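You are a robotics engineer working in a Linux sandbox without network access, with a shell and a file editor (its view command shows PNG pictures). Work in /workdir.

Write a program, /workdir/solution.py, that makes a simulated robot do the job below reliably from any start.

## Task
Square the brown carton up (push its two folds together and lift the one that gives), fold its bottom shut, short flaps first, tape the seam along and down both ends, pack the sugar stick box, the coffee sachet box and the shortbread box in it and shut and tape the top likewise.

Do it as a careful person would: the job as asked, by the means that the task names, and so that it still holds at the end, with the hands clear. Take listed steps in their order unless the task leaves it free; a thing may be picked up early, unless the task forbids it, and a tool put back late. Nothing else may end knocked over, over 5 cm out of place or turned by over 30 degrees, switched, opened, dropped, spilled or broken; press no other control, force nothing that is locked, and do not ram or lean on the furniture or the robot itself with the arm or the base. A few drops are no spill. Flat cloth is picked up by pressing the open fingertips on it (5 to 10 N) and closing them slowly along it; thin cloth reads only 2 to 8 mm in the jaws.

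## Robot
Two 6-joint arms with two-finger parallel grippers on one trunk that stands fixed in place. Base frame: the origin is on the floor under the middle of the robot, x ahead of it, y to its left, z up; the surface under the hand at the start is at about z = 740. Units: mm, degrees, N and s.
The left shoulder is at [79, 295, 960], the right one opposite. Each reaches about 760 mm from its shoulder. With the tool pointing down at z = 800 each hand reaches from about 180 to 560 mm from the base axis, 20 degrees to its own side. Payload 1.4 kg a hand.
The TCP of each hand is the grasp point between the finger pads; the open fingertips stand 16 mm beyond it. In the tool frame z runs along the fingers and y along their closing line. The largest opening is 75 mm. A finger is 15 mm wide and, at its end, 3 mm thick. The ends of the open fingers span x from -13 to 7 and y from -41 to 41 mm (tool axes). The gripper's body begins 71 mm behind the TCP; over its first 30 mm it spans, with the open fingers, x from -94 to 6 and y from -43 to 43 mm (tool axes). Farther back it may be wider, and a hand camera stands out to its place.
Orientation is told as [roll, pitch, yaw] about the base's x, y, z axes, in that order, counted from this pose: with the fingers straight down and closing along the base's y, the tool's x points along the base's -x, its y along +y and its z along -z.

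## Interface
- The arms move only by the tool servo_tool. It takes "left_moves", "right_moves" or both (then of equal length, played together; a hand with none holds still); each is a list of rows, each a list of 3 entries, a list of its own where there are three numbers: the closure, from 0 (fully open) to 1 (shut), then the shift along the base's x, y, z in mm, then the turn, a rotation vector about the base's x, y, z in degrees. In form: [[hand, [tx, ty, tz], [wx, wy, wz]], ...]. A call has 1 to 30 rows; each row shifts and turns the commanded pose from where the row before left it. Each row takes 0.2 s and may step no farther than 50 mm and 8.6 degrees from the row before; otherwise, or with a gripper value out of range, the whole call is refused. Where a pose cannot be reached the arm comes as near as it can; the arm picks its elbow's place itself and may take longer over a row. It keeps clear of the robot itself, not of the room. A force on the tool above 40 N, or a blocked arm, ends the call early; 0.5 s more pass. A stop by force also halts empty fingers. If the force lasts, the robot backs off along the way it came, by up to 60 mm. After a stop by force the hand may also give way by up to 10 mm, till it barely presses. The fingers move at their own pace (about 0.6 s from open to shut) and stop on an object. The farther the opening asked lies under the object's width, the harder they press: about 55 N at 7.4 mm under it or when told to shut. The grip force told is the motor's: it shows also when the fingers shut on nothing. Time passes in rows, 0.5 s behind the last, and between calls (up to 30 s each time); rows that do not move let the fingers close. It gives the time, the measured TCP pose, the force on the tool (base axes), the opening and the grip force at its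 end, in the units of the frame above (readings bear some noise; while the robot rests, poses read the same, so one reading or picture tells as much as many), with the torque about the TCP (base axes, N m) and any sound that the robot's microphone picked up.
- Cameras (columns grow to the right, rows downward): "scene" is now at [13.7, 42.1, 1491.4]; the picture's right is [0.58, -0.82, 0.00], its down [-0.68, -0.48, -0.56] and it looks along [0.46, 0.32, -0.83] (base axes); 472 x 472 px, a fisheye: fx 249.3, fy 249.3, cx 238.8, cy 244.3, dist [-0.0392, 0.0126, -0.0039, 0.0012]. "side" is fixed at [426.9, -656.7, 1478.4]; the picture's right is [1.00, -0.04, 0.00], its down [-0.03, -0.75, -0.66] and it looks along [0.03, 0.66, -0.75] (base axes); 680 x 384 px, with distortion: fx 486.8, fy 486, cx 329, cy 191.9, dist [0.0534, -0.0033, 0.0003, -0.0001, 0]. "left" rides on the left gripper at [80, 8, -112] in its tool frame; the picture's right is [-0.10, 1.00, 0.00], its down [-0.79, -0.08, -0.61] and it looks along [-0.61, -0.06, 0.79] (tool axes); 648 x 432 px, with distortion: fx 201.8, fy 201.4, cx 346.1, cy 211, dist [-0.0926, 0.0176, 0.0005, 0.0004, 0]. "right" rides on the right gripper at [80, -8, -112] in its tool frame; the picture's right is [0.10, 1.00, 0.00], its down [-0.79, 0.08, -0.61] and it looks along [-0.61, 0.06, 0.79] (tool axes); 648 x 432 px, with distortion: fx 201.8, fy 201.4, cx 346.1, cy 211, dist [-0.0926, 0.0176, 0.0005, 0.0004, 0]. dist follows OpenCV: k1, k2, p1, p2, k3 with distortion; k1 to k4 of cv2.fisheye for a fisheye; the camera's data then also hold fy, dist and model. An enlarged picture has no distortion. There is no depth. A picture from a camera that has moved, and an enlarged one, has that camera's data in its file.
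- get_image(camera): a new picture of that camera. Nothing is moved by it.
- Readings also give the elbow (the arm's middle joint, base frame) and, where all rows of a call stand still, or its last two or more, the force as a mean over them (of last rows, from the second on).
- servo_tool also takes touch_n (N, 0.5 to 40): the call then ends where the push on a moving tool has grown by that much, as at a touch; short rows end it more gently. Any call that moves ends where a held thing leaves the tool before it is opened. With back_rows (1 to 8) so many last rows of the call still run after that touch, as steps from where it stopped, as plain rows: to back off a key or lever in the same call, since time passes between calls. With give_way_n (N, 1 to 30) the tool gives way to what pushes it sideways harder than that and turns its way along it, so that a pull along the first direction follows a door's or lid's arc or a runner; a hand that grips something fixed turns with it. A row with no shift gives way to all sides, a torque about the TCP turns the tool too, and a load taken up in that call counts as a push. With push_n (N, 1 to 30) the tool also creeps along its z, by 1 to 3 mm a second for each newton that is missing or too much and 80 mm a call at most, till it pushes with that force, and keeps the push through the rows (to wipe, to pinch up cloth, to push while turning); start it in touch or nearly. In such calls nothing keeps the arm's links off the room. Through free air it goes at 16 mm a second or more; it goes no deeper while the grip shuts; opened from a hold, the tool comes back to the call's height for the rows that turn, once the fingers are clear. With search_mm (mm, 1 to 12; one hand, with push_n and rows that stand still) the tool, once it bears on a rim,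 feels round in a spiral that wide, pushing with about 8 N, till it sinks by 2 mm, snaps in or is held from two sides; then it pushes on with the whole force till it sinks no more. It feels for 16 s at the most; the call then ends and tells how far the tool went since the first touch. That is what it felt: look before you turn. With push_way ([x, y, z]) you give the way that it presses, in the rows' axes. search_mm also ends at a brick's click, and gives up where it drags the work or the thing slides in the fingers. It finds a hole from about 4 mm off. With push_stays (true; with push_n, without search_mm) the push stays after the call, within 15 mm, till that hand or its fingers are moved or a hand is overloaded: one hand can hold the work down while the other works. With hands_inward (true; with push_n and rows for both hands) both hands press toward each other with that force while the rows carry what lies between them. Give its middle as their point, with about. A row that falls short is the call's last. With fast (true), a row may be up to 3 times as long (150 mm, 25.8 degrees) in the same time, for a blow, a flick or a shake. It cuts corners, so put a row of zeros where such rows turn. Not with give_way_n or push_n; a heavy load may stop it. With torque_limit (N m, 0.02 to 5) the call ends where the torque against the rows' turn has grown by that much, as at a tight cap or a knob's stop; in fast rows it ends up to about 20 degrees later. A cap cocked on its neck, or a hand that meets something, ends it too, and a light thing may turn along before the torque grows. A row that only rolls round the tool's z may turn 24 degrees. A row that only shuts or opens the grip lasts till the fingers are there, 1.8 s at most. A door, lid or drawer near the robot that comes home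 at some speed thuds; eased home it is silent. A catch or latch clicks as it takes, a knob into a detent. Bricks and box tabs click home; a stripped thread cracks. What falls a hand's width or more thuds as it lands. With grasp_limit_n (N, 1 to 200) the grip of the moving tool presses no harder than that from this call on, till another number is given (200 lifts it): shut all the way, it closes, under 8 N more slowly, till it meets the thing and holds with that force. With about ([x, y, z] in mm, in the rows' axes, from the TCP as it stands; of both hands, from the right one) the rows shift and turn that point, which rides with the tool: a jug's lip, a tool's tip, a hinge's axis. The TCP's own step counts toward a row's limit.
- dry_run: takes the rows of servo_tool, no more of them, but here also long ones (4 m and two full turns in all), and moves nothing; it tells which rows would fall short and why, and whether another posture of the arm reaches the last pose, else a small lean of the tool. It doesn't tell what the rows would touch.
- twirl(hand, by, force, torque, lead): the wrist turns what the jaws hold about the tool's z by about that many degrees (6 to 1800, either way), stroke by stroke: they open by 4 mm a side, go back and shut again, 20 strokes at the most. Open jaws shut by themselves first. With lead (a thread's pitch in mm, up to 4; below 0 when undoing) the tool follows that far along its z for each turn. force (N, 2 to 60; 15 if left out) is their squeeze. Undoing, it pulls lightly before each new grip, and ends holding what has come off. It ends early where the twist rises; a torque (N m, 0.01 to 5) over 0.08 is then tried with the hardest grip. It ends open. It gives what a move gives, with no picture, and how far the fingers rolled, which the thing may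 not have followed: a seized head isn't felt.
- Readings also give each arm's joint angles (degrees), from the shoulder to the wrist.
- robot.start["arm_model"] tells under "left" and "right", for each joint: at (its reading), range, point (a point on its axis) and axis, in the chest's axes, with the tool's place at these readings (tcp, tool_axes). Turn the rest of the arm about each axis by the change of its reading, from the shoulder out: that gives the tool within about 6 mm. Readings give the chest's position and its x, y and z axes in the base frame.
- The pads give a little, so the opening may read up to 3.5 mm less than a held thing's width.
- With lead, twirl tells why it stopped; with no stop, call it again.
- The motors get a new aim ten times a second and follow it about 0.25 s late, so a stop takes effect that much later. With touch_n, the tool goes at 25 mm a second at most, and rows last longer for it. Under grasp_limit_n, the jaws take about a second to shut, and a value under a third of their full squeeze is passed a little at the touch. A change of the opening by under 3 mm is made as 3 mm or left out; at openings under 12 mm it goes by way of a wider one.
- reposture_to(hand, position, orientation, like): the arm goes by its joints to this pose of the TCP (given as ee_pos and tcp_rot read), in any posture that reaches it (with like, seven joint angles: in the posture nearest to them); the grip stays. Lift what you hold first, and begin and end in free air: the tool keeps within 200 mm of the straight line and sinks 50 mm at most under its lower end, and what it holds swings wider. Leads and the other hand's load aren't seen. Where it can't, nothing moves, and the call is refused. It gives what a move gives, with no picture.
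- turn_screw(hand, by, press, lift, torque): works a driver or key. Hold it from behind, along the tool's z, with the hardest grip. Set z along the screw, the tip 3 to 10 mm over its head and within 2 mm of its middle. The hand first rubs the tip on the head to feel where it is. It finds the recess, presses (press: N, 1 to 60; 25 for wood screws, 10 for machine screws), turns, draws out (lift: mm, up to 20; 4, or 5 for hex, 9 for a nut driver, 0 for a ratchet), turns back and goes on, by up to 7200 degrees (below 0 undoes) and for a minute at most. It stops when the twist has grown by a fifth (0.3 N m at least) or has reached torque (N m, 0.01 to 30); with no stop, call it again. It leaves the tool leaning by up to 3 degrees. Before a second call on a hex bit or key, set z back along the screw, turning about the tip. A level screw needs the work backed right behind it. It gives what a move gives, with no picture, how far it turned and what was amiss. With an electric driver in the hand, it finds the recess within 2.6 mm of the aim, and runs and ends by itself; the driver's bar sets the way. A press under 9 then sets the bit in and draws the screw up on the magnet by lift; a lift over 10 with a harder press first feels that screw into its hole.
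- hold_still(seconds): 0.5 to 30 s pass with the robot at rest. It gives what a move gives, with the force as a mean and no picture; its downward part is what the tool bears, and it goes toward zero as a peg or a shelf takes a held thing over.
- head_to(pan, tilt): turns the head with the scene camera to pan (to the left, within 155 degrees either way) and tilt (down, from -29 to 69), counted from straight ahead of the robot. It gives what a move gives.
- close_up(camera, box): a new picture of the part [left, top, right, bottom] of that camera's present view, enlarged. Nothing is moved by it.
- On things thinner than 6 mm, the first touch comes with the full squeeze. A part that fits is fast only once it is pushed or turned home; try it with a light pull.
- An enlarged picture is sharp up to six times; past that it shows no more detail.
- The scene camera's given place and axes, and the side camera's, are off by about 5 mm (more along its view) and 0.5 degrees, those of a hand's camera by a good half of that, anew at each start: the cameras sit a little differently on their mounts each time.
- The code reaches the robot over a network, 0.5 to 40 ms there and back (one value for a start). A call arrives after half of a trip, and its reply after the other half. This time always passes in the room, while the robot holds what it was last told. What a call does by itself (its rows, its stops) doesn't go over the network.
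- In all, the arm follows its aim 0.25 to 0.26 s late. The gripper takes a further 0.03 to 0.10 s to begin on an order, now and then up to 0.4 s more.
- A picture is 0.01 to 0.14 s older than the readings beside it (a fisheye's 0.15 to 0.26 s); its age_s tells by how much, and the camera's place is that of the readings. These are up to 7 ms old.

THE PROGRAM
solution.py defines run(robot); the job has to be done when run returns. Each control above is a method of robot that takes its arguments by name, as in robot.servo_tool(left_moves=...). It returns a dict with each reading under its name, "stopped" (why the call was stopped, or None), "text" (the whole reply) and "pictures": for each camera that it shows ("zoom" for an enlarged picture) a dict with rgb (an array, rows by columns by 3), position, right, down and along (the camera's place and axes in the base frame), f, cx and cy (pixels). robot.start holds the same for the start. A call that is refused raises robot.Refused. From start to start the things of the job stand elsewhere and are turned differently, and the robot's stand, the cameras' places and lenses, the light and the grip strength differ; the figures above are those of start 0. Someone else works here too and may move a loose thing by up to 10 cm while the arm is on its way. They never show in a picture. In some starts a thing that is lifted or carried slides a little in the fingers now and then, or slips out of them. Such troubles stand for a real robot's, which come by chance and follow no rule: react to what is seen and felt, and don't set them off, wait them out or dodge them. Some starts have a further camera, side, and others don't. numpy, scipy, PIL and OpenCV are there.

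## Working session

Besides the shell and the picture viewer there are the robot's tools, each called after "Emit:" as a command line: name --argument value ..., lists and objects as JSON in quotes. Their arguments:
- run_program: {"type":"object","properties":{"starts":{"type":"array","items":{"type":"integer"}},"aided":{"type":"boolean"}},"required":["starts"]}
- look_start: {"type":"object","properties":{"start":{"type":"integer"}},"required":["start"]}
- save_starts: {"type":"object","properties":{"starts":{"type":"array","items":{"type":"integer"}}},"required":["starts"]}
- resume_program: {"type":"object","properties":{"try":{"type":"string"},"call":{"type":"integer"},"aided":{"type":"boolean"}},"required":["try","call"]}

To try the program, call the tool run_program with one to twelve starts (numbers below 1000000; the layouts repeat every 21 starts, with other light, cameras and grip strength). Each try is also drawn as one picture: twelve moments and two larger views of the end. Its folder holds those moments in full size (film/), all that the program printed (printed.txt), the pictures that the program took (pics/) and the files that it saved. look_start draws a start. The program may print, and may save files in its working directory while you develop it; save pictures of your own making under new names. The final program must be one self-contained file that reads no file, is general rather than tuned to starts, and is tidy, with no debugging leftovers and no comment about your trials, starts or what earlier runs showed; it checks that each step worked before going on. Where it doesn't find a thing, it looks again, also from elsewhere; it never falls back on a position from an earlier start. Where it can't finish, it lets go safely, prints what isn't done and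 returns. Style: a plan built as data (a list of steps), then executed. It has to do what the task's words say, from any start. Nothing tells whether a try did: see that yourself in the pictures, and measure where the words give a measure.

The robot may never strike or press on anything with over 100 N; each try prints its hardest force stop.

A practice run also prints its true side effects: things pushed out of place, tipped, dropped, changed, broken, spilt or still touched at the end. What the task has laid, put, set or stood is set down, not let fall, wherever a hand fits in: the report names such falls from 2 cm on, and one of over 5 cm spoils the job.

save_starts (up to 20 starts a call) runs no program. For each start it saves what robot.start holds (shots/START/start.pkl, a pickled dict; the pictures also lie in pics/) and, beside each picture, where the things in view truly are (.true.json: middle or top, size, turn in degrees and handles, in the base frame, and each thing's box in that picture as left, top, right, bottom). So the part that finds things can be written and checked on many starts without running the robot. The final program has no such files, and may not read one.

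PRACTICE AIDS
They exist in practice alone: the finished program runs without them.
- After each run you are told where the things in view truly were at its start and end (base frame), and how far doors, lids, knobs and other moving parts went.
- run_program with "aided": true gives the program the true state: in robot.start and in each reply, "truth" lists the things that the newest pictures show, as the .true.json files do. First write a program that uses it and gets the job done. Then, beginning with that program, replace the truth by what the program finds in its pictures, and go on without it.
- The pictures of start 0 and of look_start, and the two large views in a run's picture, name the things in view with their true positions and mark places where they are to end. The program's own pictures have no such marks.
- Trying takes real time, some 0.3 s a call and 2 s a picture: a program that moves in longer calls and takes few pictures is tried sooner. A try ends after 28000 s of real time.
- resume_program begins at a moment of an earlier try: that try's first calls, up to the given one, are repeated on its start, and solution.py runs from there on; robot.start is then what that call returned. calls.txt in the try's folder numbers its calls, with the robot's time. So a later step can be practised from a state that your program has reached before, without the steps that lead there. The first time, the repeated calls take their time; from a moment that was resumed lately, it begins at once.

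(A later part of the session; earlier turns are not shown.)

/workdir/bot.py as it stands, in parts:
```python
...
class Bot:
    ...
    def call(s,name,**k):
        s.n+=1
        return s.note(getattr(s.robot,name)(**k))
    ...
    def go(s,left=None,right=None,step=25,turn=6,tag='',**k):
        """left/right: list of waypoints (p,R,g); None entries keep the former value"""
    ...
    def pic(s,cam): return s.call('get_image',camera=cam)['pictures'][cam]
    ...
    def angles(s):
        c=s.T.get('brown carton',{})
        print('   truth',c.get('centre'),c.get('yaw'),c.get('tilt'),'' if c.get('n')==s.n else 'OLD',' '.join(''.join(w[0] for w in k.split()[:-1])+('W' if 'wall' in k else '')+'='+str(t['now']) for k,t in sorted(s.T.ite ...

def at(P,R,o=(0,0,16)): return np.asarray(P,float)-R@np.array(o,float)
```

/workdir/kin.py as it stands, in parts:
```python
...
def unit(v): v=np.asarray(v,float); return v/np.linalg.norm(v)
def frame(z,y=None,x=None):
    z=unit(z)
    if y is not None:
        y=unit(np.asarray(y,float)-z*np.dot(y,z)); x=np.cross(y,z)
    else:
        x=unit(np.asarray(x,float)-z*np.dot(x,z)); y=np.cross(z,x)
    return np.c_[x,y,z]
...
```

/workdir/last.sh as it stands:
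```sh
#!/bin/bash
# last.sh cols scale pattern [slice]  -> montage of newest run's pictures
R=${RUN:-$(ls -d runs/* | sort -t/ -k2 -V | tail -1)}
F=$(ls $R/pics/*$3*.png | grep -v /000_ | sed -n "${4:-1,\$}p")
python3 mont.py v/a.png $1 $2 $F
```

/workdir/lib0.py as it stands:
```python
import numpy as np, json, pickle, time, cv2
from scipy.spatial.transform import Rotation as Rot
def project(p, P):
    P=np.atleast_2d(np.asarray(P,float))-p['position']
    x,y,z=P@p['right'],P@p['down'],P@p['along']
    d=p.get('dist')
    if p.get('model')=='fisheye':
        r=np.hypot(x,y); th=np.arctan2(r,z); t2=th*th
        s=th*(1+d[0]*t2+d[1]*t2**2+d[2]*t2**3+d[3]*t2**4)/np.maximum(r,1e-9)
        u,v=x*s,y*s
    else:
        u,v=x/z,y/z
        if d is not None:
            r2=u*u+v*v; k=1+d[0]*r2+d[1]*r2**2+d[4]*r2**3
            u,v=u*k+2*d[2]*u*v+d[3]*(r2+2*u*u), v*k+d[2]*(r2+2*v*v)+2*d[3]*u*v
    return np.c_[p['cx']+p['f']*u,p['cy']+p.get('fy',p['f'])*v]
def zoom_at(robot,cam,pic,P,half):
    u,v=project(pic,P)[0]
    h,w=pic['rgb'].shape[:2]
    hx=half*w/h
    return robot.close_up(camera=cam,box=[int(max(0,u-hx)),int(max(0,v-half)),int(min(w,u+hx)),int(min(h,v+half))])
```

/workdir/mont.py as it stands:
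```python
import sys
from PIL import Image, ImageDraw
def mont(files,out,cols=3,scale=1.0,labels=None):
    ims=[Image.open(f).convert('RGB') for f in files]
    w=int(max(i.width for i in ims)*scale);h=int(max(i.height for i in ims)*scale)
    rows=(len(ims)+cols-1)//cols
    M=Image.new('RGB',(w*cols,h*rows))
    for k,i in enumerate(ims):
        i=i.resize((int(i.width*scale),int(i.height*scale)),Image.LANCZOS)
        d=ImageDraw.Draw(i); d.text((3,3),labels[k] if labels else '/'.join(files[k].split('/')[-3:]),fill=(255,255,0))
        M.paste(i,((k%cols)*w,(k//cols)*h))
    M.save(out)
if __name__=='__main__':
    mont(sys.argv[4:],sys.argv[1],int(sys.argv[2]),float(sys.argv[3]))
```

Emit:
resume_program --try "007_start1" --call 30 --aided true

```text
start 1: the program ran to its end; ended at 73 s after 16 calls; force stops 0; side effects: order carton is still touched; picture: runs/011_start1/film.png
truly, at the start (base frame, mm): brown carton middle [471.0, -60.0, 742.0], turned -88.0 degrees; sugar stick box middle [330.0, 179.0, 758.0], turned 31.0 degrees; brown carton inside top [427.0, -62.0, 828.0], turned -88.0 degrees; coffee sachet box middle [462.0, 197.0, 760.0], turned -97.0 degrees; shortbread box middle [582.0, 190.0, 757.0], turned 12.0 degrees; brown carton left bottom flap middle [380.0, -29.0, 749.0], turned to 0.0 degrees (shut 90.0, open 0.0); brown carton front bottom flap middle [377.0, -64.0, 742.0], turned to 0.0 degrees (shut 90.0, open 0.0); brown carton back bottom flap middle [384.0, -234.0, 752.0], turned to 0.0 degrees (shut 90.0, open 0.0); brown carton left wall middle [470.0, -25.0, 749.0], turned to 2.0 degrees (shut 90.0, open 0.0); brown carton right bottom flap middle [390.0, -269.0, 745.0], turned to -0.0 degrees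 (shut 90.0, open 0.0); brown carton back wall middle [478.0, -230.0, 752.0], turned to 178.0 degrees (shut 90.0, open 0.0); brown carton left top flap middle [559.0, -21.0, 749.0], turned to 0.0 degrees (shut 90.0, open 0.0); brown carton right wall middle [480.0, -265.0, 745.0], turned to 2.0 degrees (shut 90.0, open 0.0); brown carton front top flap middle [565.0, -56.0, 742.0], turned to 0.0 degrees (shut 90.0, open 0.0); brown carton back top flap middle [572.0, -226.0, 752.0], turned to 0.0 degrees (shut 90.0, open 0.0); brown carton right top flap middle [570.0, -261.0, 745.0], turned to -0.0 degrees (shut 90.0, open 0.0)
truly, at the end (base frame, mm): brown carton middle [471.0, -49.0, 742.0], turned -87.0 degrees; sugar stick box middle [330.0, 179.0, 758.0], turned 31.0 degrees; brown carton inside top [427.0, -51.0, 828.0], turned -87.0 degrees; coffee sachet box middle [462.0, 197.0, 760.0], turned -97.0 degrees; shortbread box middle [582.0, 190.0, 757.0], turned 12.0 degrees; brown carton left wall middle [469.0, -13.0, 755.0], turned to 6.3 degrees (shut 90.0, open 0.0); brown carton left bottom flap middle [380.0, -17.0, 755.0], turned to 0.0 degrees (shut 90.0, open 0.0); brown carton back wall middle [479.0, -218.0, 764.0], turned to 173.7 degrees (shut 90.0, open 0.0); brown carton left top flap middle [559.0, -9.0, 755.0], turned to 0.0 degrees (shut 90.0, open 0.0); brown carton right wall middle [481.0, -253.0, 751.0], turned to 6.3 degrees (shut 90.0, open 0.0); brown carton back bottom flap middle [385.0, -222.0, 764.0], turned to 0.2 degrees (shut 90.0, open 0.0); brown carton front bottom flap middle [377.0, -53.0, 742.0], turned to -0.0 degrees (shut 90.0, open 0.0); brown carton back top flap middle [573.0, -213.0, 764.0], turned to 0.1 degrees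 (shut 90.0, open 0.0); brown carton front top flap middle [565.0, -44.0, 742.0], turned to 0.4 degrees (shut 90.0, open 0.0); brown carton right bottom flap middle [391.0, -257.0, 751.0], turned to -0.2 degrees (shut 90.0, open 0.0); brown carton right top flap middle [571.0, -249.0, 751.0], turned to -0.1 degrees (shut 90.0, open 0.0)
truly, parts that move: brown carton left bottom flap turns from 90 (shut) to 0 (open) degrees: 0 at the start, 0 to 0 on the way, 0 at the end; brown carton front bottom flap turns from 90 (shut) to 0 (open) degrees: 0 at the start, 0 to 0 on the way, -0 at the end; brown carton back bottom flap turns from 90 (shut) to 0 (open) degrees: 0 at the start, 0 to 0.2 on the way, 0.2 at the end; brown carton left wall turns from 90 (shut) to 0 (open) degrees: 2 at the start, 2 to 28.3 on the way, 6.3 at the end; brown carton right bottom flap turns from 90 (shut) to 0 (open) degrees: -0 at the start, -0.3 to -0 on the way, -0.2 at the end; brown carton back wall turns from 90 (shut) to 0 (open) degrees: 178 at the start, 151.7 to 178 on the way, 173.7 at the end; brown carton left top flap turns from 90 (shut) to 0 (open) degrees: 0 at the start, 0 to 0 on the way, 0 at the end; brown carton right wall turns from 90 (shut) to 0 (open) degrees: 2 at the start, 2 to 28.3 on the way, 6.3 at the end
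#1 t=26.1  r p[ 477.7 -360.1  800.5] e[-0.3 -0.1  0.5] er[0.1 0.2 0. ] F[-8.   6.8  1.2] w0.0 
   truth [471.0, -49.0, 742.0] -87.0 0  bW=173.7 lW=6.3 rW=6.3
#2 t=27.1  r p[ 481.7 -331.4  820.2] e[1.  0.5 2.4] er[ 1.1 -0.1 -0.3] F[-0.5 -0.3 -0.2] w75.1 
   truth [471.0, -49.0, 742.0] -87.0 0  bW=173.7 lW=6.3 rW=6.3
#3 t=29.0  r p[ 476.5 -280.5  845.1] e[-1.4 -1.7 -4.2] er[0.6 0.8 0.1] F[-4.   1.1  0. ] w75.1 
   truth [471.0, -49.0, 742.0] -87.0 0  bW=173.7 lW=6.3 rW=6.3
#4 t=30.8  r p[ 477.4 -248.9  882.8] e[ 1.1 -2.4 -5.1] er[ 0.3 -0.   0.1] F[ 6.  -3.1 -0.3] w75.1 
   truth [471.0, -49.0, 742.0] -87.0 0  bW=173.7 lW=6.3 rW=6.3
#6 t=32.6  r p[ 472.6 -203.9  910. ] e[-1.4 -1.  -3.1] er[0.4 0.7 0.1] F[ 9.8 -1.9  0.6] w75.1 
   truth [471.0, -49.0, 742.0] -87.0 0  bW=173.7 lW=6.3 rW=6.3
#7 t=33.9  r p[ 471.2 -166.3  918.4] e[-0.8 -0.3 -2.9] er[0.7 0.8 0. ] F[ 1.5 -1.4 -0.6] w75.1 
   truth [471.0, -49.0, 742.0] -87.0 0  bW=173.7 lW=6.3 rW=6.3
#8 t=35.2  r p[ 469.5 -128.8  917.2] e[-0.6 -0.5 -2.4] er[1.  0.6 0.1] F[4.5 0.  0.8] w75.1 
   truth [471.0, -49.0, 742.0] -87.0 0  bW=173.7 lW=6.3 rW=6.3
#10 t=36.4  r p[ 468.5 -104.3  912.3] e[-0.3 -0.4 -0.8] er[1.  0.4 0.1] F[ 1.9 -0.2  0.8] w75.1 
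   truth [471.0, -49.0, 742.0] -87.0 0  bW=173.7 lW=6.3 rW=6.3
#11 t=38.1  r p[ 469.3 -152.2  918.2] e[-2.1  1.2 -3.6] er[ 0.5  0.5 -0. ] F[-3.   0.6 -1.6] w75.1 
   truth [471.0, -49.0, 742.0] -87.0 0  bW=173.7 lW=6.3 rW=6.3
#12 t=39.9  r p[ 472.5 -203.   914.2] e[-1.5 -0.1  1.1] er[ 0.4 -0.1 -0. ] F[-4.5  1.4 -0.8] w75.1 
   truth [471.0, -49.0, 742.0] -87.0 0  bW=173.7 lW=6.3 rW=6.3
#13 t=41.6  r p[ 475.3 -247.3  887.6] e[-1.  -0.8 -0.3] er[ 0.2 -0.   0. ] F[-4.3  1.9  0.7] w75.1 
   truth [471.0, -49.0, 742.0] -87.0 0  bW=173.7 lW=6.3 rW=6.3
   truth [471.0, -49.0, 742.0] -87.0 0  bW=173.7 lW=6.3 rW=6.3
   truth [471.0, -49.0, 742.0] -87.0 0  bW=173.7 lW=6.3 rW=6.3
```

```bash
cd /workdir;  ./last.sh 3 .8 side
```

```text
(no output)
```

View /workdir/v/a.png

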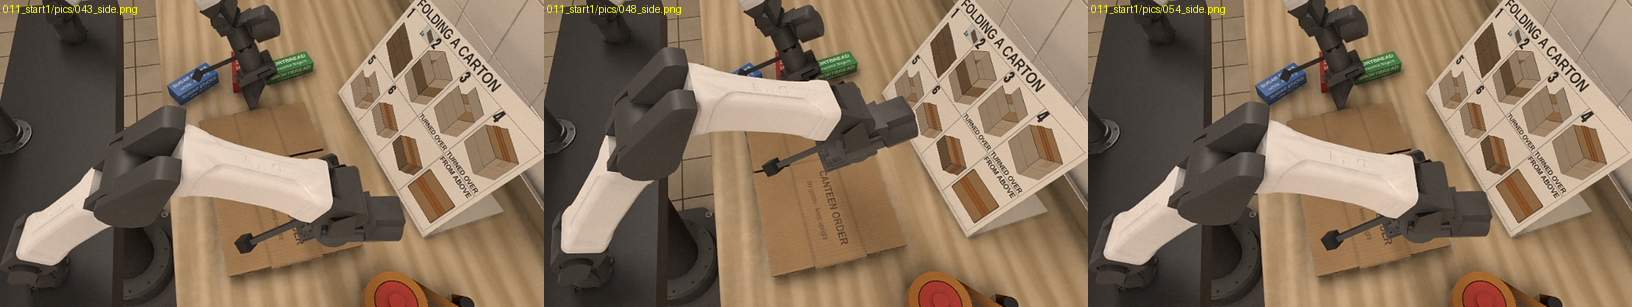

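```bash
cd /workdir; sed -n '29,34p' runs/011_start1/calls.txt; cat > solution.py <<'E'
import sys,warnings; sys.path.insert(0,'/workdir'); warnings.simplefilter('ignore')
from bot import *
def run(robot):
    b=Bot(robot)
    c=np.array([471,-50,740.]); y=np.radians(-87); a=np.array([np.cos(y),np.sin(y),0]); t=np.cross(Z,a)
    RR=frame(-Z*np.cos(.7)-a*np.sin(.7)+0.1*t,y=-a); o=(0,-37.5,16)
    h=c+a*120
    def P(al,r=170): x=np.radians(al); return h+r*(a*np.cos(x)+Z*np.sin(x))
    b.go(right=[(at(P(0,190)+Z*40,RR,o),RR,0),(at(P(0,190)+Z*3,RR,o),)]); b.angles()
    for al,r in ((1,160),(8,130),(20,120),(40,125),(60,135),(80,140),(95,140),(110,140),(90,140),(70,140),(50,140)):
        b.go(right=(at(P(al,r),RR,o),),step=10); b.angles()
        if al in (110,50): b.pic('side')
    b.call('hold_still',seconds=10); b.angles()
E
```

```text
29 23.3 s get_image
30 24.6 s servo_tool
31 26.1 s servo_tool
32 27.1 s servo_tool
33 29.0 s servo_tool
34 30.8 s servo_tool
```

Emit:
resume_program --try "011_start1" --call 31 --aided true

```text
start 1: the program ran to its end; ended at 54 s after 15 calls; force stops 0; side effects: order carton left is still touched; order carton right is still touched; picture: runs/012_start1/film.png
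truly, at the start (base frame, mm): brown carton middle [471.0, -60.0, 742.0], turned -88.0 degrees; sugar stick box middle [330.0, 179.0, 758.0], turned 31.0 degrees; brown carton inside top [427.0, -62.0, 828.0], turned -88.0 degrees; coffee sachet box middle [462.0, 197.0, 760.0], turned -97.0 degrees; shortbread box middle [582.0, 190.0, 757.0], turned 12.0 degrees; brown carton left bottom flap middle [380.0, -29.0, 749.0], turned to 0.0 degrees (shut 90.0, open 0.0); brown carton front bottom flap middle [377.0, -64.0, 742.0], turned to 0.0 degrees (shut 90.0, open 0.0); brown carton back bottom flap middle [384.0, -234.0, 752.0], turned to 0.0 degrees (shut 90.0, open 0.0); brown carton left wall middle [470.0, -25.0, 749.0], turned to 2.0 degrees (shut 90.0, open 0.0); brown carton right bottom flap middle [390.0, -269.0, 745.0], turned to -0.0 degrees (shut 90.0, open 0.0); brown carton back wall middle [478.0, -230.0, 752.0], turned to 178.0 degrees (shut 90.0, open 0.0); brown carton left top flap middle [559.0, -21.0, 749.0], turned to 0.0 degrees (shut 90.0, open 0.0); brown carton right wall middle [480.0, -265.0, 745.0], turned to 2.0 degrees (shut 90.0, open 0.0); brown carton front top flap middle [565.0, -56.0, 742.0], turned to 0.0 degrees (shut 90.0, open 0.0); brown carton back top flap middle [572.0, -226.0, 752.0], turned to 0.0 degrees (shut 90.0, open 0.0); brown carton right top flap middle [570.0, -261.0, 745.0], turned to -0.0 degrees (shut 90.0, open 0.0)
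truly, at the end (base frame, mm): brown carton middle [474.0, -45.0, 766.0], turned -86.0 degrees; sugar stick box middle [330.0, 179.0, 758.0], turned 31.0 degrees; brown carton inside top [428.0, -30.0, 851.0], turned -86.0 degrees; coffee sachet box middle [462.0, 197.0, 760.0], turned -97.0 degrees; shortbread box middle [582.0, 190.0, 757.0], turned 12.0 degrees; brown carton right wall middle [487.0, -230.0, 843.0], turned to 25.5 degrees (shut 90.0, open 0.0); brown carton back wall middle [483.0, -179.0, 873.0], turned to 154.5 degrees (shut 90.0, open 0.0); brown carton left wall middle [470.0, 7.0, 797.0], turned to 25.5 degrees (shut 90.0, open 0.0); brown carton right bottom flap middle [397.0, -237.0, 842.0], turned to -0.2 degrees (shut 90.0, open 0.0); brown carton back bottom flap middle [389.0, -185.0, 873.0], turned to 0.2 degrees (shut 90.0, open 0.0); brown carton back top flap middle [576.0, -172.0, 874.0], turned to 0.1 degrees (shut 90.0, open 0.0); brown carton left bottom flap middle [380.0, 0.0, 796.0], turned to 0.0 degrees (shut 90.0, open 0.0); brown carton left top flap middle [560.0, 13.0, 797.0], turned to 0.0 degrees (shut 90.0, open 0.0); brown carton front bottom flap middle [380.0, -51.0, 766.0], turned to 0.6 degrees (shut 90.0, open 0.0); red tape gun middle [602.0, -469.0, 769.0], turned 18.0 degrees; leaflet middle [819.0, -107.0, 873.0], turned -82.0 degrees
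truly, parts that move: brown carton left bottom flap turns from 90 (shut) to 0 (open) degrees: 0 at the start, 0 to 0 on the way, 0 at the end; brown carton front bottom flap turns from 90 (shut) to 0 (open) degrees: 0 at the start, 0 to 0.6 on the way, 0.6 at the end; brown carton back bottom flap turns from 90 (shut) to 0 (open) degrees: 0 at the start, 0 to 0.2 on the way, 0.2 at the end; brown carton left wall turns from 90 (shut) to 0 (open) degrees: 2 at the start, 2 to 42.6 on the way, 25.5 at the end; brown carton right bottom flap turns from 90 (shut) to 0 (open) degrees: -0 at the start, -0.3 to -0 on the way, -0.2 at the end; brown carton back wall turns from 90 (shut) to 0 (open) degrees: 178 at the start, 137.4 to 178 on the way, 154.5 at the end; brown carton left top flap turns from 90 (shut) to 0 (open) degrees: 0 at the start, 0 to 0 on the way, 0 at the end; brown carton right wall turns from 90 (shut) to 0 (open) degrees: 2 at the start, 2 to 42.6 on the way, 25.5 at the end
#1 t=27.7  r p[ 482.5 -341.9  781.7] e[ 0.9 -0.6  2.7] er[ 1.  -0.2 -0.4] F[-2.7  1.6  1.2] w75.1 
   truth [471.0, -49.0, 742.0] -87.0 0  bW=173.7 lW=6.3 rW=6.3
#2 t=29.0  r p[ 482.  -317.2  778.3] e[ 2.  -5.9 -0.5] er[ 0.  -0.3 -0.3] F[11.6 -8.4 -0.6] w75.1 
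   truth [471.0, -49.0, 742.0] -87.0 0  bW=173.7 lW=6.3 rW=6.3
#3 t=30.4  r p[ 482.8 -295.2  788.3] e[  4.5 -15.1  -5.8] er[-1.2 -1.  -0.8] F[ 4.5 -5.  -1.6] w75.1 
   truth [472.0, -48.0, 742.0] -87.0 0  bW=167.3 lW=12.7 rW=12.7
#4 t=31.5  r p[ 484.4 -279.2  810.5] e[  6.9 -15.   -6.6] er[-1.5 -1.4 -0.8] F[ 2.1 -2.9 -1.9] w75.1 
   truth [473.0, -48.0, 742.0] -86.0 0  bW=156.5 lW=23.5 rW=23.5
#5 t=33.0  r p[ 478.8 -256.2  849.7] e[ 2.2 -9.  -6.7] er[-1.1 -0.2 -0.5] F[ 1.  -1.4 -1.7] w75.1 
   truth [473.0, -48.0, 752.0] -86.0 5  bW=150.6 lW=29.4 rW=29.4
#6 t=34.6  r p[ 476.7 -227.1  886.2] e[ 1.6 -8.1 -6.7] er[-0.7 -0.1 -0.6] F[ 0.3 -0.9 -2.1] w75.1 
   truth [474.0, -45.0, 770.0] -86.0 14  bW=153.5 lW=26.5 rW=26.5
#7 t=36.1  r p[ 476.9 -196.7  907. ] e[  4.  -20.8  -6.9] er[-2.6  0.  -1.6] F[-7.9 -3.9 -0.4] w75.1 
   truth [474.0, -46.0, 771.0] -86.0 14  bW=139.8 lW=40.2 rW=40.2
#8 t=37.4  r p[ 473.8 -184.3  918.7] e[  2.8 -44.9   3.2] er[-5.6 -0.2 -3.2] F[  6.4 -14.    8.3] w75.1 
   truth [473.0, -45.0, 775.0] -86.0 16  bW=137.8 lW=42.2 rW=42.2
#9 t=38.8  r p[ 470.3 -174.1  926.7] e[  1.2 -70.3  19.1] er[-7.5 -0.4 -4.4] F[ -0.7 -24.6  16.2] w75.2 
   truth [472.0, -43.0, 779.0] -87.0 18  bW=137.4 lW=42.6 rW=42.6
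#11 t=40.4  r p[ 474.6 -184.8  917.5] e[  3.  -33.2   1.5] er[-5.3 -0.1 -3.7] F[-5.2 -7.4  3.4] w75.1 
   truth [474.0, -44.0, 775.0] -86.0 16  bW=137.8 fb=0.6 lW=42.2 rW=42.2
#12 t=41.9  r p[ 475.5 -204.3  905.4] e[ 1.4 -4.9 -2.2] er[-0.7 -0.3 -0.6] F[-11.    1.1  -1.1] w75.1 
   truth [474.0, -44.0, 773.0] -86.0 15  bW=145.8 fb=0.6 lW=34.2 rW=34.2
#13 t=43.4  r p[ 474.7 -243.5  881.5] e[-1.6 -2.1 -1.8] er[-0.3  0.3 -0.2] F[-5.1  1.3 -1.7] w75.1 
   truth [474.0, -45.0, 766.0] -86.0 12  bW=154.5 fb=0.6 lW=25.5 rW=25.5
   truth [474.0, -45.0, 766.0] -86.0 12  bW=154.5 fb=0.6 lW=25.5 rW=25.5
```

```bash
cd /workdir;  ./last.sh 3 .8 side
```

```text
(no output)
```

View /workdir/v/a.png

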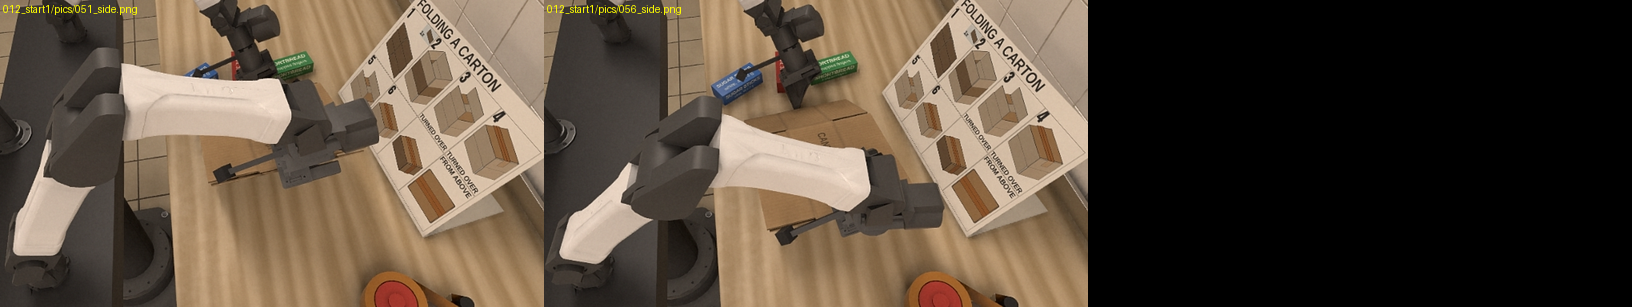

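```bash
cd /workdir
cat > solution.py <<'E'
import sys,warnings; sys.path.insert(0,'/workdir'); warnings.simplefilter('ignore')
from bot import *
def run(robot):
    b=Bot(robot); b.n=31
    c=np.array([471,-50,740.]); y=np.radians(-87); a=np.array([np.cos(y),np.sin(y),0]); t=np.cross(Z,a)
    RR=frame(-Z*np.cos(.15)-a*np.sin(.15)+0.1*t,y=-a); o=(0,8,0)
    h=c+a*120+Z*3; Lf=c-a*120
    def P(al,push=0):
        x=np.radians(al); p=h+170*(a*np.cos(x)+Z*np.sin(x)); return p+unit(Lf-p)*push
    b.go(right=[(at(P(6)+a*20+Z*40,RR,o),RR,1),(at(P(6)+a*20,RR,o),)]); b.angles()
    for al,r in ((6,10),(15,25),(30,25),(50,20),(70,15),(90,15),(105,15),(90,-10),(70,-30),(50,-60)):
        b.go(right=(at(P(al,r),RR,o),),step=10); b.angles()
        if al in (105,50): b.pic('side')
    b.call('hold_still',seconds=10); b.angles()
E
```

```text
(no output)
```

Emit:
resume_program --try "011_start1" --call 31 --aided true

```text
start 1: the program ran to its end; ended at 57 s after 15 calls; force stops 0; side effects: none; picture: runs/013_start1/film.png
truly, at the start (base frame, mm): brown carton middle [471.0, -60.0, 742.0], turned -88.0 degrees; sugar stick box middle [330.0, 179.0, 758.0], turned 31.0 degrees; brown carton inside top [427.0, -62.0, 828.0], turned -88.0 degrees; coffee sachet box middle [462.0, 197.0, 760.0], turned -97.0 degrees; shortbread box middle [582.0, 190.0, 757.0], turned 12.0 degrees; brown carton left bottom flap middle [380.0, -29.0, 749.0], turned to 0.0 degrees (shut 90.0, open 0.0); brown carton front bottom flap middle [377.0, -64.0, 742.0], turned to 0.0 degrees (shut 90.0, open 0.0); brown carton back bottom flap middle [384.0, -234.0, 752.0], turned to 0.0 degrees (shut 90.0, open 0.0); brown carton left wall middle [470.0, -25.0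, 749.0], turned to 2.0 degrees (shut 90.0, open 0.0); brown carton right bottom flap middle [390.0, -269.0, 745.0], turned to -0.0 degrees (shut 90.0, open 0.0); brown carton back wall middle [478.0, -230.0, 752.0], turned to 178.0 degrees (shut 90.0, open 0.0); brown carton left top flap middle [559.0, -21.0, 749.0], turned to 0.0 degrees (shut 90.0, open 0.0); brown carton right wall middle [480.0, -265.0, 745.0], turned to 2.0 degrees (shut 90.0, open 0.0); brown carton front top flap middle [565.0, -56.0, 742.0], turned to 0.0 degrees (shut 90.0, open 0.0); brown carton back top flap middle [572.0, -226.0, 752.0], turned to 0.0 degrees (shut 90.0, open 0.0); brown carton right top flap middle [570.0, -261.0, 745.0], turned to -0.0 degrees (shut 90.0, open 0.0)
truly, at the end (base frame, mm): brown carton middle [472.0, -50.0, 742.0], turned -87.0 degrees; sugar stick box middle [330.0, 179.0, 758.0], turned 31.0 degrees; brown carton inside top [427.0, -52.0, 828.0], turned -87.0 degrees; coffee sachet box middle [462.0, 197.0, 760.0], turned -97.0 degrees; shortbread box middle [582.0, 190.0, 757.0], turned 12.0 degrees; brown carton left wall middle [469.0, 2.0, 794.0], turned to 35.2 degrees (shut 90.0, open 0.0); brown carton left bottom flap middle [379.0, -3.0, 794.0], turned to 0.0 degrees (shut 90.0, open 0.0); brown carton left top flap middle [559.0, 6.0, 794.0], turned to 1.0 degrees (shut 90.0, open 0.0); brown carton right wall middle [481.0, -240.0, 791.0], turned to 35.2 degrees (shut 90.0, open 0.0); brown carton front bottom flap middle [378.0, -54.0, 742.0], turned to 0.1 degrees (shut 90.0, open 0.0); brown carton back wall middle [478.0, -188.0, 844.0], turned to 144.8 degrees (shut 90.0, open 0.0); brown carton right bottom flap middle [391.0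, -244.0, 791.0], turned to -0.3 degrees (shut 90.0, open 0.0); brown carton back top flap middle [572.0, -184.0, 844.0], turned to 0.1 degrees (shut 90.0, open 0.0); brown carton back bottom flap middle [385.0, -193.0, 843.0], turned to 0.2 degrees (shut 90.0, open 0.0); red tape gun middle [602.0, -469.0, 769.0], turned 18.0 degrees; leaflet middle [819.0, -107.0, 873.0], turned -82.0 degrees
truly, parts that move: brown carton left bottom flap turns from 90 (shut) to 0 (open) degrees: 0 at the start, 0 to 0 on the way, 0 at the end; brown carton front bottom flap turns from 90 (shut) to 0 (open) degrees: 0 at the start, 0 to 0.1 on the way, 0.1 at the end; brown carton back bottom flap turns from 90 (shut) to 0 (open) degrees: 0 at the start, 0 to 0.2 on the way, 0.2 at the end; brown carton left wall turns from 90 (shut) to 0 (open) degrees: 2 at the start, 2 to 104.4 on the way, 35.2 at the end; brown carton right bottom flap turns from 90 (shut) to 0 (open) degrees: -0 at the start, -0.3 to -0 on the way, -0.3 at the end; brown carton back wall turns from 90 (shut) to 0 (open) degrees: 178 at the start, 75.6 to 178 on the way, 144.8 at the end; brown carton left top flap turns from 90 (shut) to 0 (open) degrees: 0 at the start, 0 to 1.1 on the way, 1 at the end; brown carton right wall turns from 90 (shut) to 0 (open) degrees: 2 at the start, 2 to 104.4 on the way, 35.2 at the end
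#32 t=28.5  r p[ 489.5 -366.4  762.3] e[1.8 0.1 2.7] er[ 0.8 -0.4  0.3] F[-0.8  0.1  1. ] w0.0 
   truth [471.0, -49.0, 742.0] -87.0 0  bW=173.7 lW=6.3 rW=6.3
#33 t=29.6  r p[ 485.6 -339.8  756.5] e[-0.5 -3.2 -2.6] er[0.5 0.3 0.2] F[-3.8 -1.2  0.6] w0.0 
   truth [471.0, -49.0, 742.0] -87.0 0  bW=173.8 lW=6.2 rW=6.2
#34 t=30.9  r p[ 488.9 -334.4  779.4] e[  3.8 -17.5  -3.5] er[-1.9 -0.8 -0.6] F[ 3.6 -4.7 -1.8] w0.0 
   truth [472.0, -48.0, 742.0] -87.0 0  bW=166.1 lW=13.9 rW=13.9
#35 t=32.5  r p[ 488.3 -319.8  818.9] e[  4.1 -19.4  -2.4] er[-2.6 -1.2 -0.7] F[ 1.3 -3.9 -2. ] w0.0 
   truth [472.0, -48.0, 742.0] -87.0 0  bW=151.9 lW=28.1 rW=28.1
#36 t=34.2  r p[ 487.8 -286.2  863.9] e[  5.2 -18.   -1. ] er[-2.8 -1.2 -0.7] F[-6.2 -3.4 -1.2] w0.0 
   truth [473.0, -49.0, 742.0] -86.0 0  bW=132.6 lW=47.4 rW=47.4
#38 t=36.0  r p[ 485.4 -239.4  896.4] e[  5.2 -16.8   2. ] er[-2.4 -1.4 -0.6] F[-2.  -2.8 -0.3] w0.0 
   truth [473.0, -49.0, 742.0] -86.0 0  bW=112.7 lW=67.3 rW=67.3
#39 t=37.9  r p[ 481.9 -175.6  907. ] e[  4.7 -10.    4. ] er[-1.2 -1.5 -0.3] F[ 6.6 -1.6  2.2] w0.0 
   truth [473.0, -50.0, 743.0] -86.0 1  bW=89.7 lW=90.3 rW=90.3
#40 t=39.5  r p[ 477.8 -148.8  900.5] e[  2.9 -26.4   4.2] er[-3.9 -1.  -0.9] F[-6.4 -7.1 -0.3] w0.0 
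   truth [473.0, -60.0, 744.0] -87.0 1  bW=75.6 lt=1.1 lW=104.4 rW=104.4
#42 t=41.5  r p[ 478.4 -187.1  913.8] e[ 0.2 -1.3 -3.9] er[-0.2 -0.  -0.1] F[ 2.3  0.9 -0.5] w0.0 
   truth [473.0, -50.0, 748.0] -87.0 2  bW=95.7 lt=1.1 lW=84.3 rW=84.3
#43 t=43.6  r p[ 482.  -261.5  912.9] e[-0.2  0.6 -3. ] er[0.2 0.2 0. ] F[-1.5  0.7 -1.4] w0.0 
   truth [472.0, -50.0, 742.0] -87.0 0  bW=143.7 lt=1.0 lW=36.3 rW=36.3
#44 t=46.0  r p[ 484.8 -342.1  894.9] e[-1.7  0.7  1.5] er[0.3 0.1 0. ] F[-5.1  1.5 -0.2] w0.0 
   truth [472.0, -50.0, 742.0] -87.0 0  bW=144.8 lt=1.0 lW=35.2 rW=35.2
   truth [472.0, -50.0, 742.0] -87.0 0  bW=144.8 lt=1.0 lW=35.2 rW=35.2
```

```bash
cd /workdir;  ./last.sh 3 .8 side
```

```text
(no output)
```

View /workdir/v/a.png

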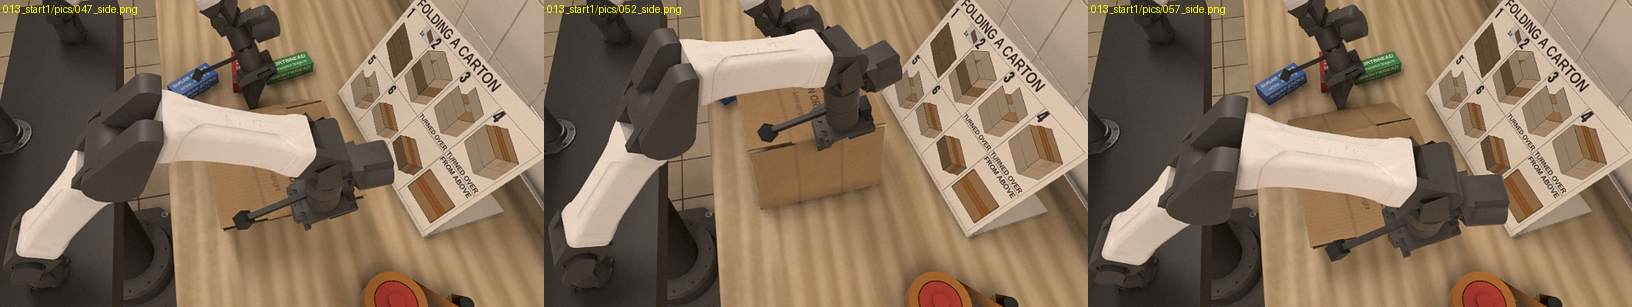

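```bash
cd /workdir; ls; cat bot.py; cat kin.py; cat solution.py; ls runs
```

```text
__pycache__
bot.py
dev.py
kin.py
last.sh
lib0.py
mont.py
overview.py
pics
runs
shots
solution.py
start0
v
from kin import *
from lib0 import project
import json, pickle
np.set_printoptions(precision=1,suppress=True,linewidth=200)
H=('left','right')
def rv(A,B): return Rot.from_matrix(B@A.T).as_rotvec(degrees=True)
def rvm(w): return Rot.from_rotvec(w,degrees=True).as_matrix()
class Bot:
    def __init__(s,robot):
        s.robot=robot; s.r=robot.start; s.T={}; s.n=0; s.pics=dict(robot.start.get('pictures',{})); s.note(s.r)
        s.cmd={}; s.log={}
        for h in H: s.sync(h); s.cmd[h][2]=0. if s.r[h+'_grip_width']>70 else 1.
    def resume(s,run,n):
        L=pickle.load(open(f'/workdir/runs/{run}/cmdlog.pkl','rb')); s.cmd=L[max(k for k in L if k<=n)]; s.n=n; s.log={k:v for k,v in L.items() if k<=n}
    def keep(s):
        s.log[s.n]={h:list(c) for h,c in s.cmd.items()}; pickle.dump(s.log,open('cmdlog.pkl','wb'))
    def sync(s,h):
        g=s.cmd[h][2] if h in s.cmd else 0.
        s.cmd[h]=[*s.pose(h),g]
    def pose(s,h): return np.array(s.r[h+'_ee_pos']),rpy2R(s.r[h+'_tcp_rot'])
    def F(s,h): return np.array(s.r[h+'_wrist_force'])
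    def note(s,r):
        if 'left_ee_pos' in r: s.r=r
        for t in r.get('truth',[]): s.T[t['name'].replace('brown carton ','')]=dict(t,n=s.n)
        s.pics.update(r.get('pictures',{}))
        return r
    def call(s,name,**k):
        s.n+=1
        return s.note(getattr(s.robot,name)(**k))
    def jump(s,h,p,R,like=None):
        k={} if like is None else {'like':like}
        r=s.call('reposture_to',hand=h,position=[float(x) for x in p],orientation=[float(x) for x in R2rpy(R)],**k)
        s.cmd[h][:2]=np.array(p,float),R; s.keep()
        return r
    def go(s,left=None,right=None,step=25,turn=6,tag='',**k):
        """left/right: list of waypoints (p,R,g); None entries keep the former value"""
        W={h:w for h,w in zip(H,(left,right)) if w is not None}
        W={h:([w] if isinstance(w,tuple) else w) for h,w in W.items()}
        n=max(len(w) for w in W.values()); rows={h:[] for h in W}; track={h:[] for h in W}
        cur={h:list(s.cmd[h]) for h in W}
        for i in range(n):
            nxt={}
            for h in W:
                w=tuple(W[h][min(i,len(W[h])-1)])+(None,None)
                nxt[h]=[cur[h][j] if w[j] is None else w[j] for j in range(3)]; nxt[h][0]=np.asarray(nxt[h][0],float)
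            m=int(max(1,max(np.ceil(max(np.linalg.norm(nxt[h][0]-cur[h][0])/step,np.linalg.norm(rv(cur[h][1],nxt[h][1]))/turn)-1e-6) for h in W)))
            for h in W:
                d=(nxt[h][0]-cur[h][0])/m; w=rv(cur[h][1],nxt[h][1])/m
                for j in range(1,m+1):
                    rows[h].append([float(nxt[h][2]),d.tolist(),w.tolist()]); track[h].append([cur[h][0]+d*j,rvm(w*j)@cur[h][1],nxt[h][2]])
                cur[h]=nxt[h]
        N=len(next(iter(rows.values())))
        for h in W:
            mg=[margin(h,t[0],t[1]) for t in track[h]]
            if min(mg)<1: print('!! margin',tag,h,round(min(mg),1),int(np.argmin(mg)),N,ik(h,*track[h][int(np.argmin(mg))][:2]))
        for a in range(0,N,30):
            r=s.call('servo_tool',**{h+'_moves':rows[h][a:a+30] for h in W},**k)
            for h in W: s.cmd[h]=list(track[h][min(a+30,N)-1])
            if r['stopped']:
                for h in W: s.sync(h)
                break
        s.keep(); s.show(tag,list(W))
        return r
    def show(s,tag,hands=H):
        r=s.r
        ex=[l for l in r['text'].split('\n') if l.split(':')[0] not in ('time_s','chest position','chest axes','head pan, tilt') and not l.startswith(('left_','right_')) and 'allow a turn' not in l]
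        print(f'#{s.n} t={r["time_s"]}',tag,' | '.join(f'{h[0]} p{s.pose(h)[0]} e{s.pose(h)[0]-s.cmd[h][0]} er{rv(s.cmd[h][1],s.pose(h)[1])} F{s.F(h)} w{r[h+"_grip_width"]}' for h in hands),(r['stopped'] or '')[:90],*[e for e in ex if e!=r['stopped']])
    def pic(s,cam): return s.call('get_image',camera=cam)['pictures'][cam]
    def zoom(s,cam,P,half):
        pic=s.pics[cam]
        u,v=project(pic,P)[0]; h,w=pic['rgb'].shape[:2]; hx=half*w/h
        u=np.clip(u,hx,w-hx); v=np.clip(v,half,h-half)
        return s.call('close_up',camera=cam,box=[int(u-hx),int(v-half),int(u+hx),int(v+half)])['pictures']['zoom']
    def angles(s):
        c=s.T.get('brown carton',{})
        print('   truth',c.get('centre'),c.get('yaw'),c.get('tilt'),'' if c.get('n')==s.n else 'OLD',' '.join(''.join(w[0] for w in k.split()[:-1])+('W' if 'wall' in k else '')+'='+str(t['now']) for k,t in sorted(s.T.items()) if 'now' in t and t['n']==s.n and abs(t['now'])>.5))

def at(P,R,o=(0,0,16)): return np.asarray(P,float)-R@np.array(o,float)
import numpy as np
from scipy.spatial.transform import Rotation as Rot
R0=np.diag([-1.,1,-1]); T0=np.array([[0,0,1.],[0,1,0],[-1,0,0]])
X,Y,Z=np.eye(3)
SGN={'left':-1,'right':1}
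LO=np.array([-148,-88,2,-88,2,-118.]); HI=np.array([173,118,175,88,178,118.])
def rot(axis,deg):
    a=np.asarray(axis,float); x,y,z=a/np.linalg.norm(a); t=np.radians(deg); c,s=np.cos(t),np.sin(t); C=1-c
    return np.array([[c+x*x*C,x*y*C-z*s,x*z*C+y*s],[y*x*C+z*s,c+y*y*C,y*z*C-x*s],[z*x*C-y*s,z*y*C+x*s,c+z*z*C]])
def rpy2R(e): return Rot.from_euler('xyz',e,degrees=True).as_matrix()@R0
def R2rpy(R): return Rot.from_matrix(R@R0).as_euler('xyz',degrees=True)
def unit(v): v=np.asarray(v,float); return v/np.linalg.norm(v)
def frame(z,y=None,x=None):
    z=unit(z)
    if y is not None:
        y=unit(np.asarray(y,float)-z*np.dot(y,z)); x=np.cross(y,z)
    else:
        x=unit(np.asarray(x,float)-z*np.dot(x,z)); y=np.cross(z,x)
    return np.c_[x,y,z]
def fk(hand,q,full=False):
    s=SGN[hand]; R=rot(Z,s*q[0]); b=np.array([60,-300.*s,960]); sh=b+R@[20,0,0]
    R=R@rot(Y,q[1]); el=sh+R@[0,0,264]
    R=R@rot(Y,q[2]-90); w5=el+R@[245,0,60]
    R=R@rot(Y,q[3]); W=w5+R@[74,0,0]
    R=R@rot(Z,-s*(q[4]-90))@rot(X,s*q[5])@T0
    p=W+R@[44,0,166.3]
    return (p,R,np.array([sh,el,w5,W])) if full else (p,R)
FL=np.hypot(245,60); FA=np.degrees(np.arctan2(60,245))
def ik(hand,p,R):
    s=SGN[hand]; W=np.asarray(p,float)-R@[44,0,166.3]-[60,-300.*s,960]
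    a=np.degrees(np.arctan2(W[1],W[0])); M=rot(Z,-a)@R@T0.T
    b=np.degrees(np.arcsin(np.clip(M[1,0],-1,1))); pit=np.degrees(np.arctan2(-M[2,0],M[0,0]))
    if pit<-120: pit+=360
    c=np.degrees(np.arctan2(-M[1,2],M[1,1]))
    r=np.hypot(W[0],W[1])-20-74*np.cos(np.radians(pit)); h=W[2]+74*np.sin(np.radians(pit))
    D=np.hypot(r,h); cs=(D*D-264**2-FL**2)/(2*264*FL)
    if cs>1: return np.array([s*a,90,FA-(D-264-FL),0,90-s*b,s*c])-[0,0,FA,0,0,0]
    e=np.degrees(np.arccos(max(cs,-1)))
    q2=np.degrees(np.arctan2(r,h)-np.arctan2(FL*np.sin(np.radians(e)),264+FL*cs)); q4=e+FA
    return np.array([s*a,q2,q4,pit+90-q2-q4,90-s*b,s*c])
def margin(hand,p,R):
    q=ik(hand,p,R); m=np.minimum(q-LO,HI-q); m[2]=min(m[2],q[2]-FA)
    return m.min()
def q6(r,hand): 
    q=r[hand+'_joint angles']; return np.array(q[:2]+q[3:])
import sys,warnings; sys.path.insert(0,'/workdir'); warnings.simplefilter('ignore')
from bot import *
def run(robot):
    b=Bot(robot); b.n=31
    c=np.array([471,-50,740.]); y=np.radians(-87); a=np.array([np.cos(y),np.sin(y),0]); t=np.cross(Z,a)
    RR=frame(-Z*np.cos(.15)-a*np.sin(.15)+0.1*t,y=-a); o=(0,8,0)
    h=c+a*120+Z*3; Lf=c-a*120
    def P(al,push=0):
        x=np.radians(al); p=h+170*(a*np.cos(x)+Z*np.sin(x)); return p+unit(Lf-p)*push
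    b.go(right=[(at(P(6)+a*20+Z*40,RR,o),RR,1),(at(P(6)+a*20,RR,o),)]); b.angles()
    for al,r in ((6,10),(15,25),(30,25),(50,20),(70,15),(90,15),(105,15),(90,-10),(70,-30),(50,-60)):
        b.go(right=(at(P(al,r),RR,o),),step=10); b.angles()
        if al in (105,50): b.pic('side')
    b.call('hold_still',seconds=10); b.angles()
003_start0
004_start2
004_start5
005_start0
006_start1
007_start1
008_start1
009_start1
010_start1
011_start1
012_start1
013_start1
```

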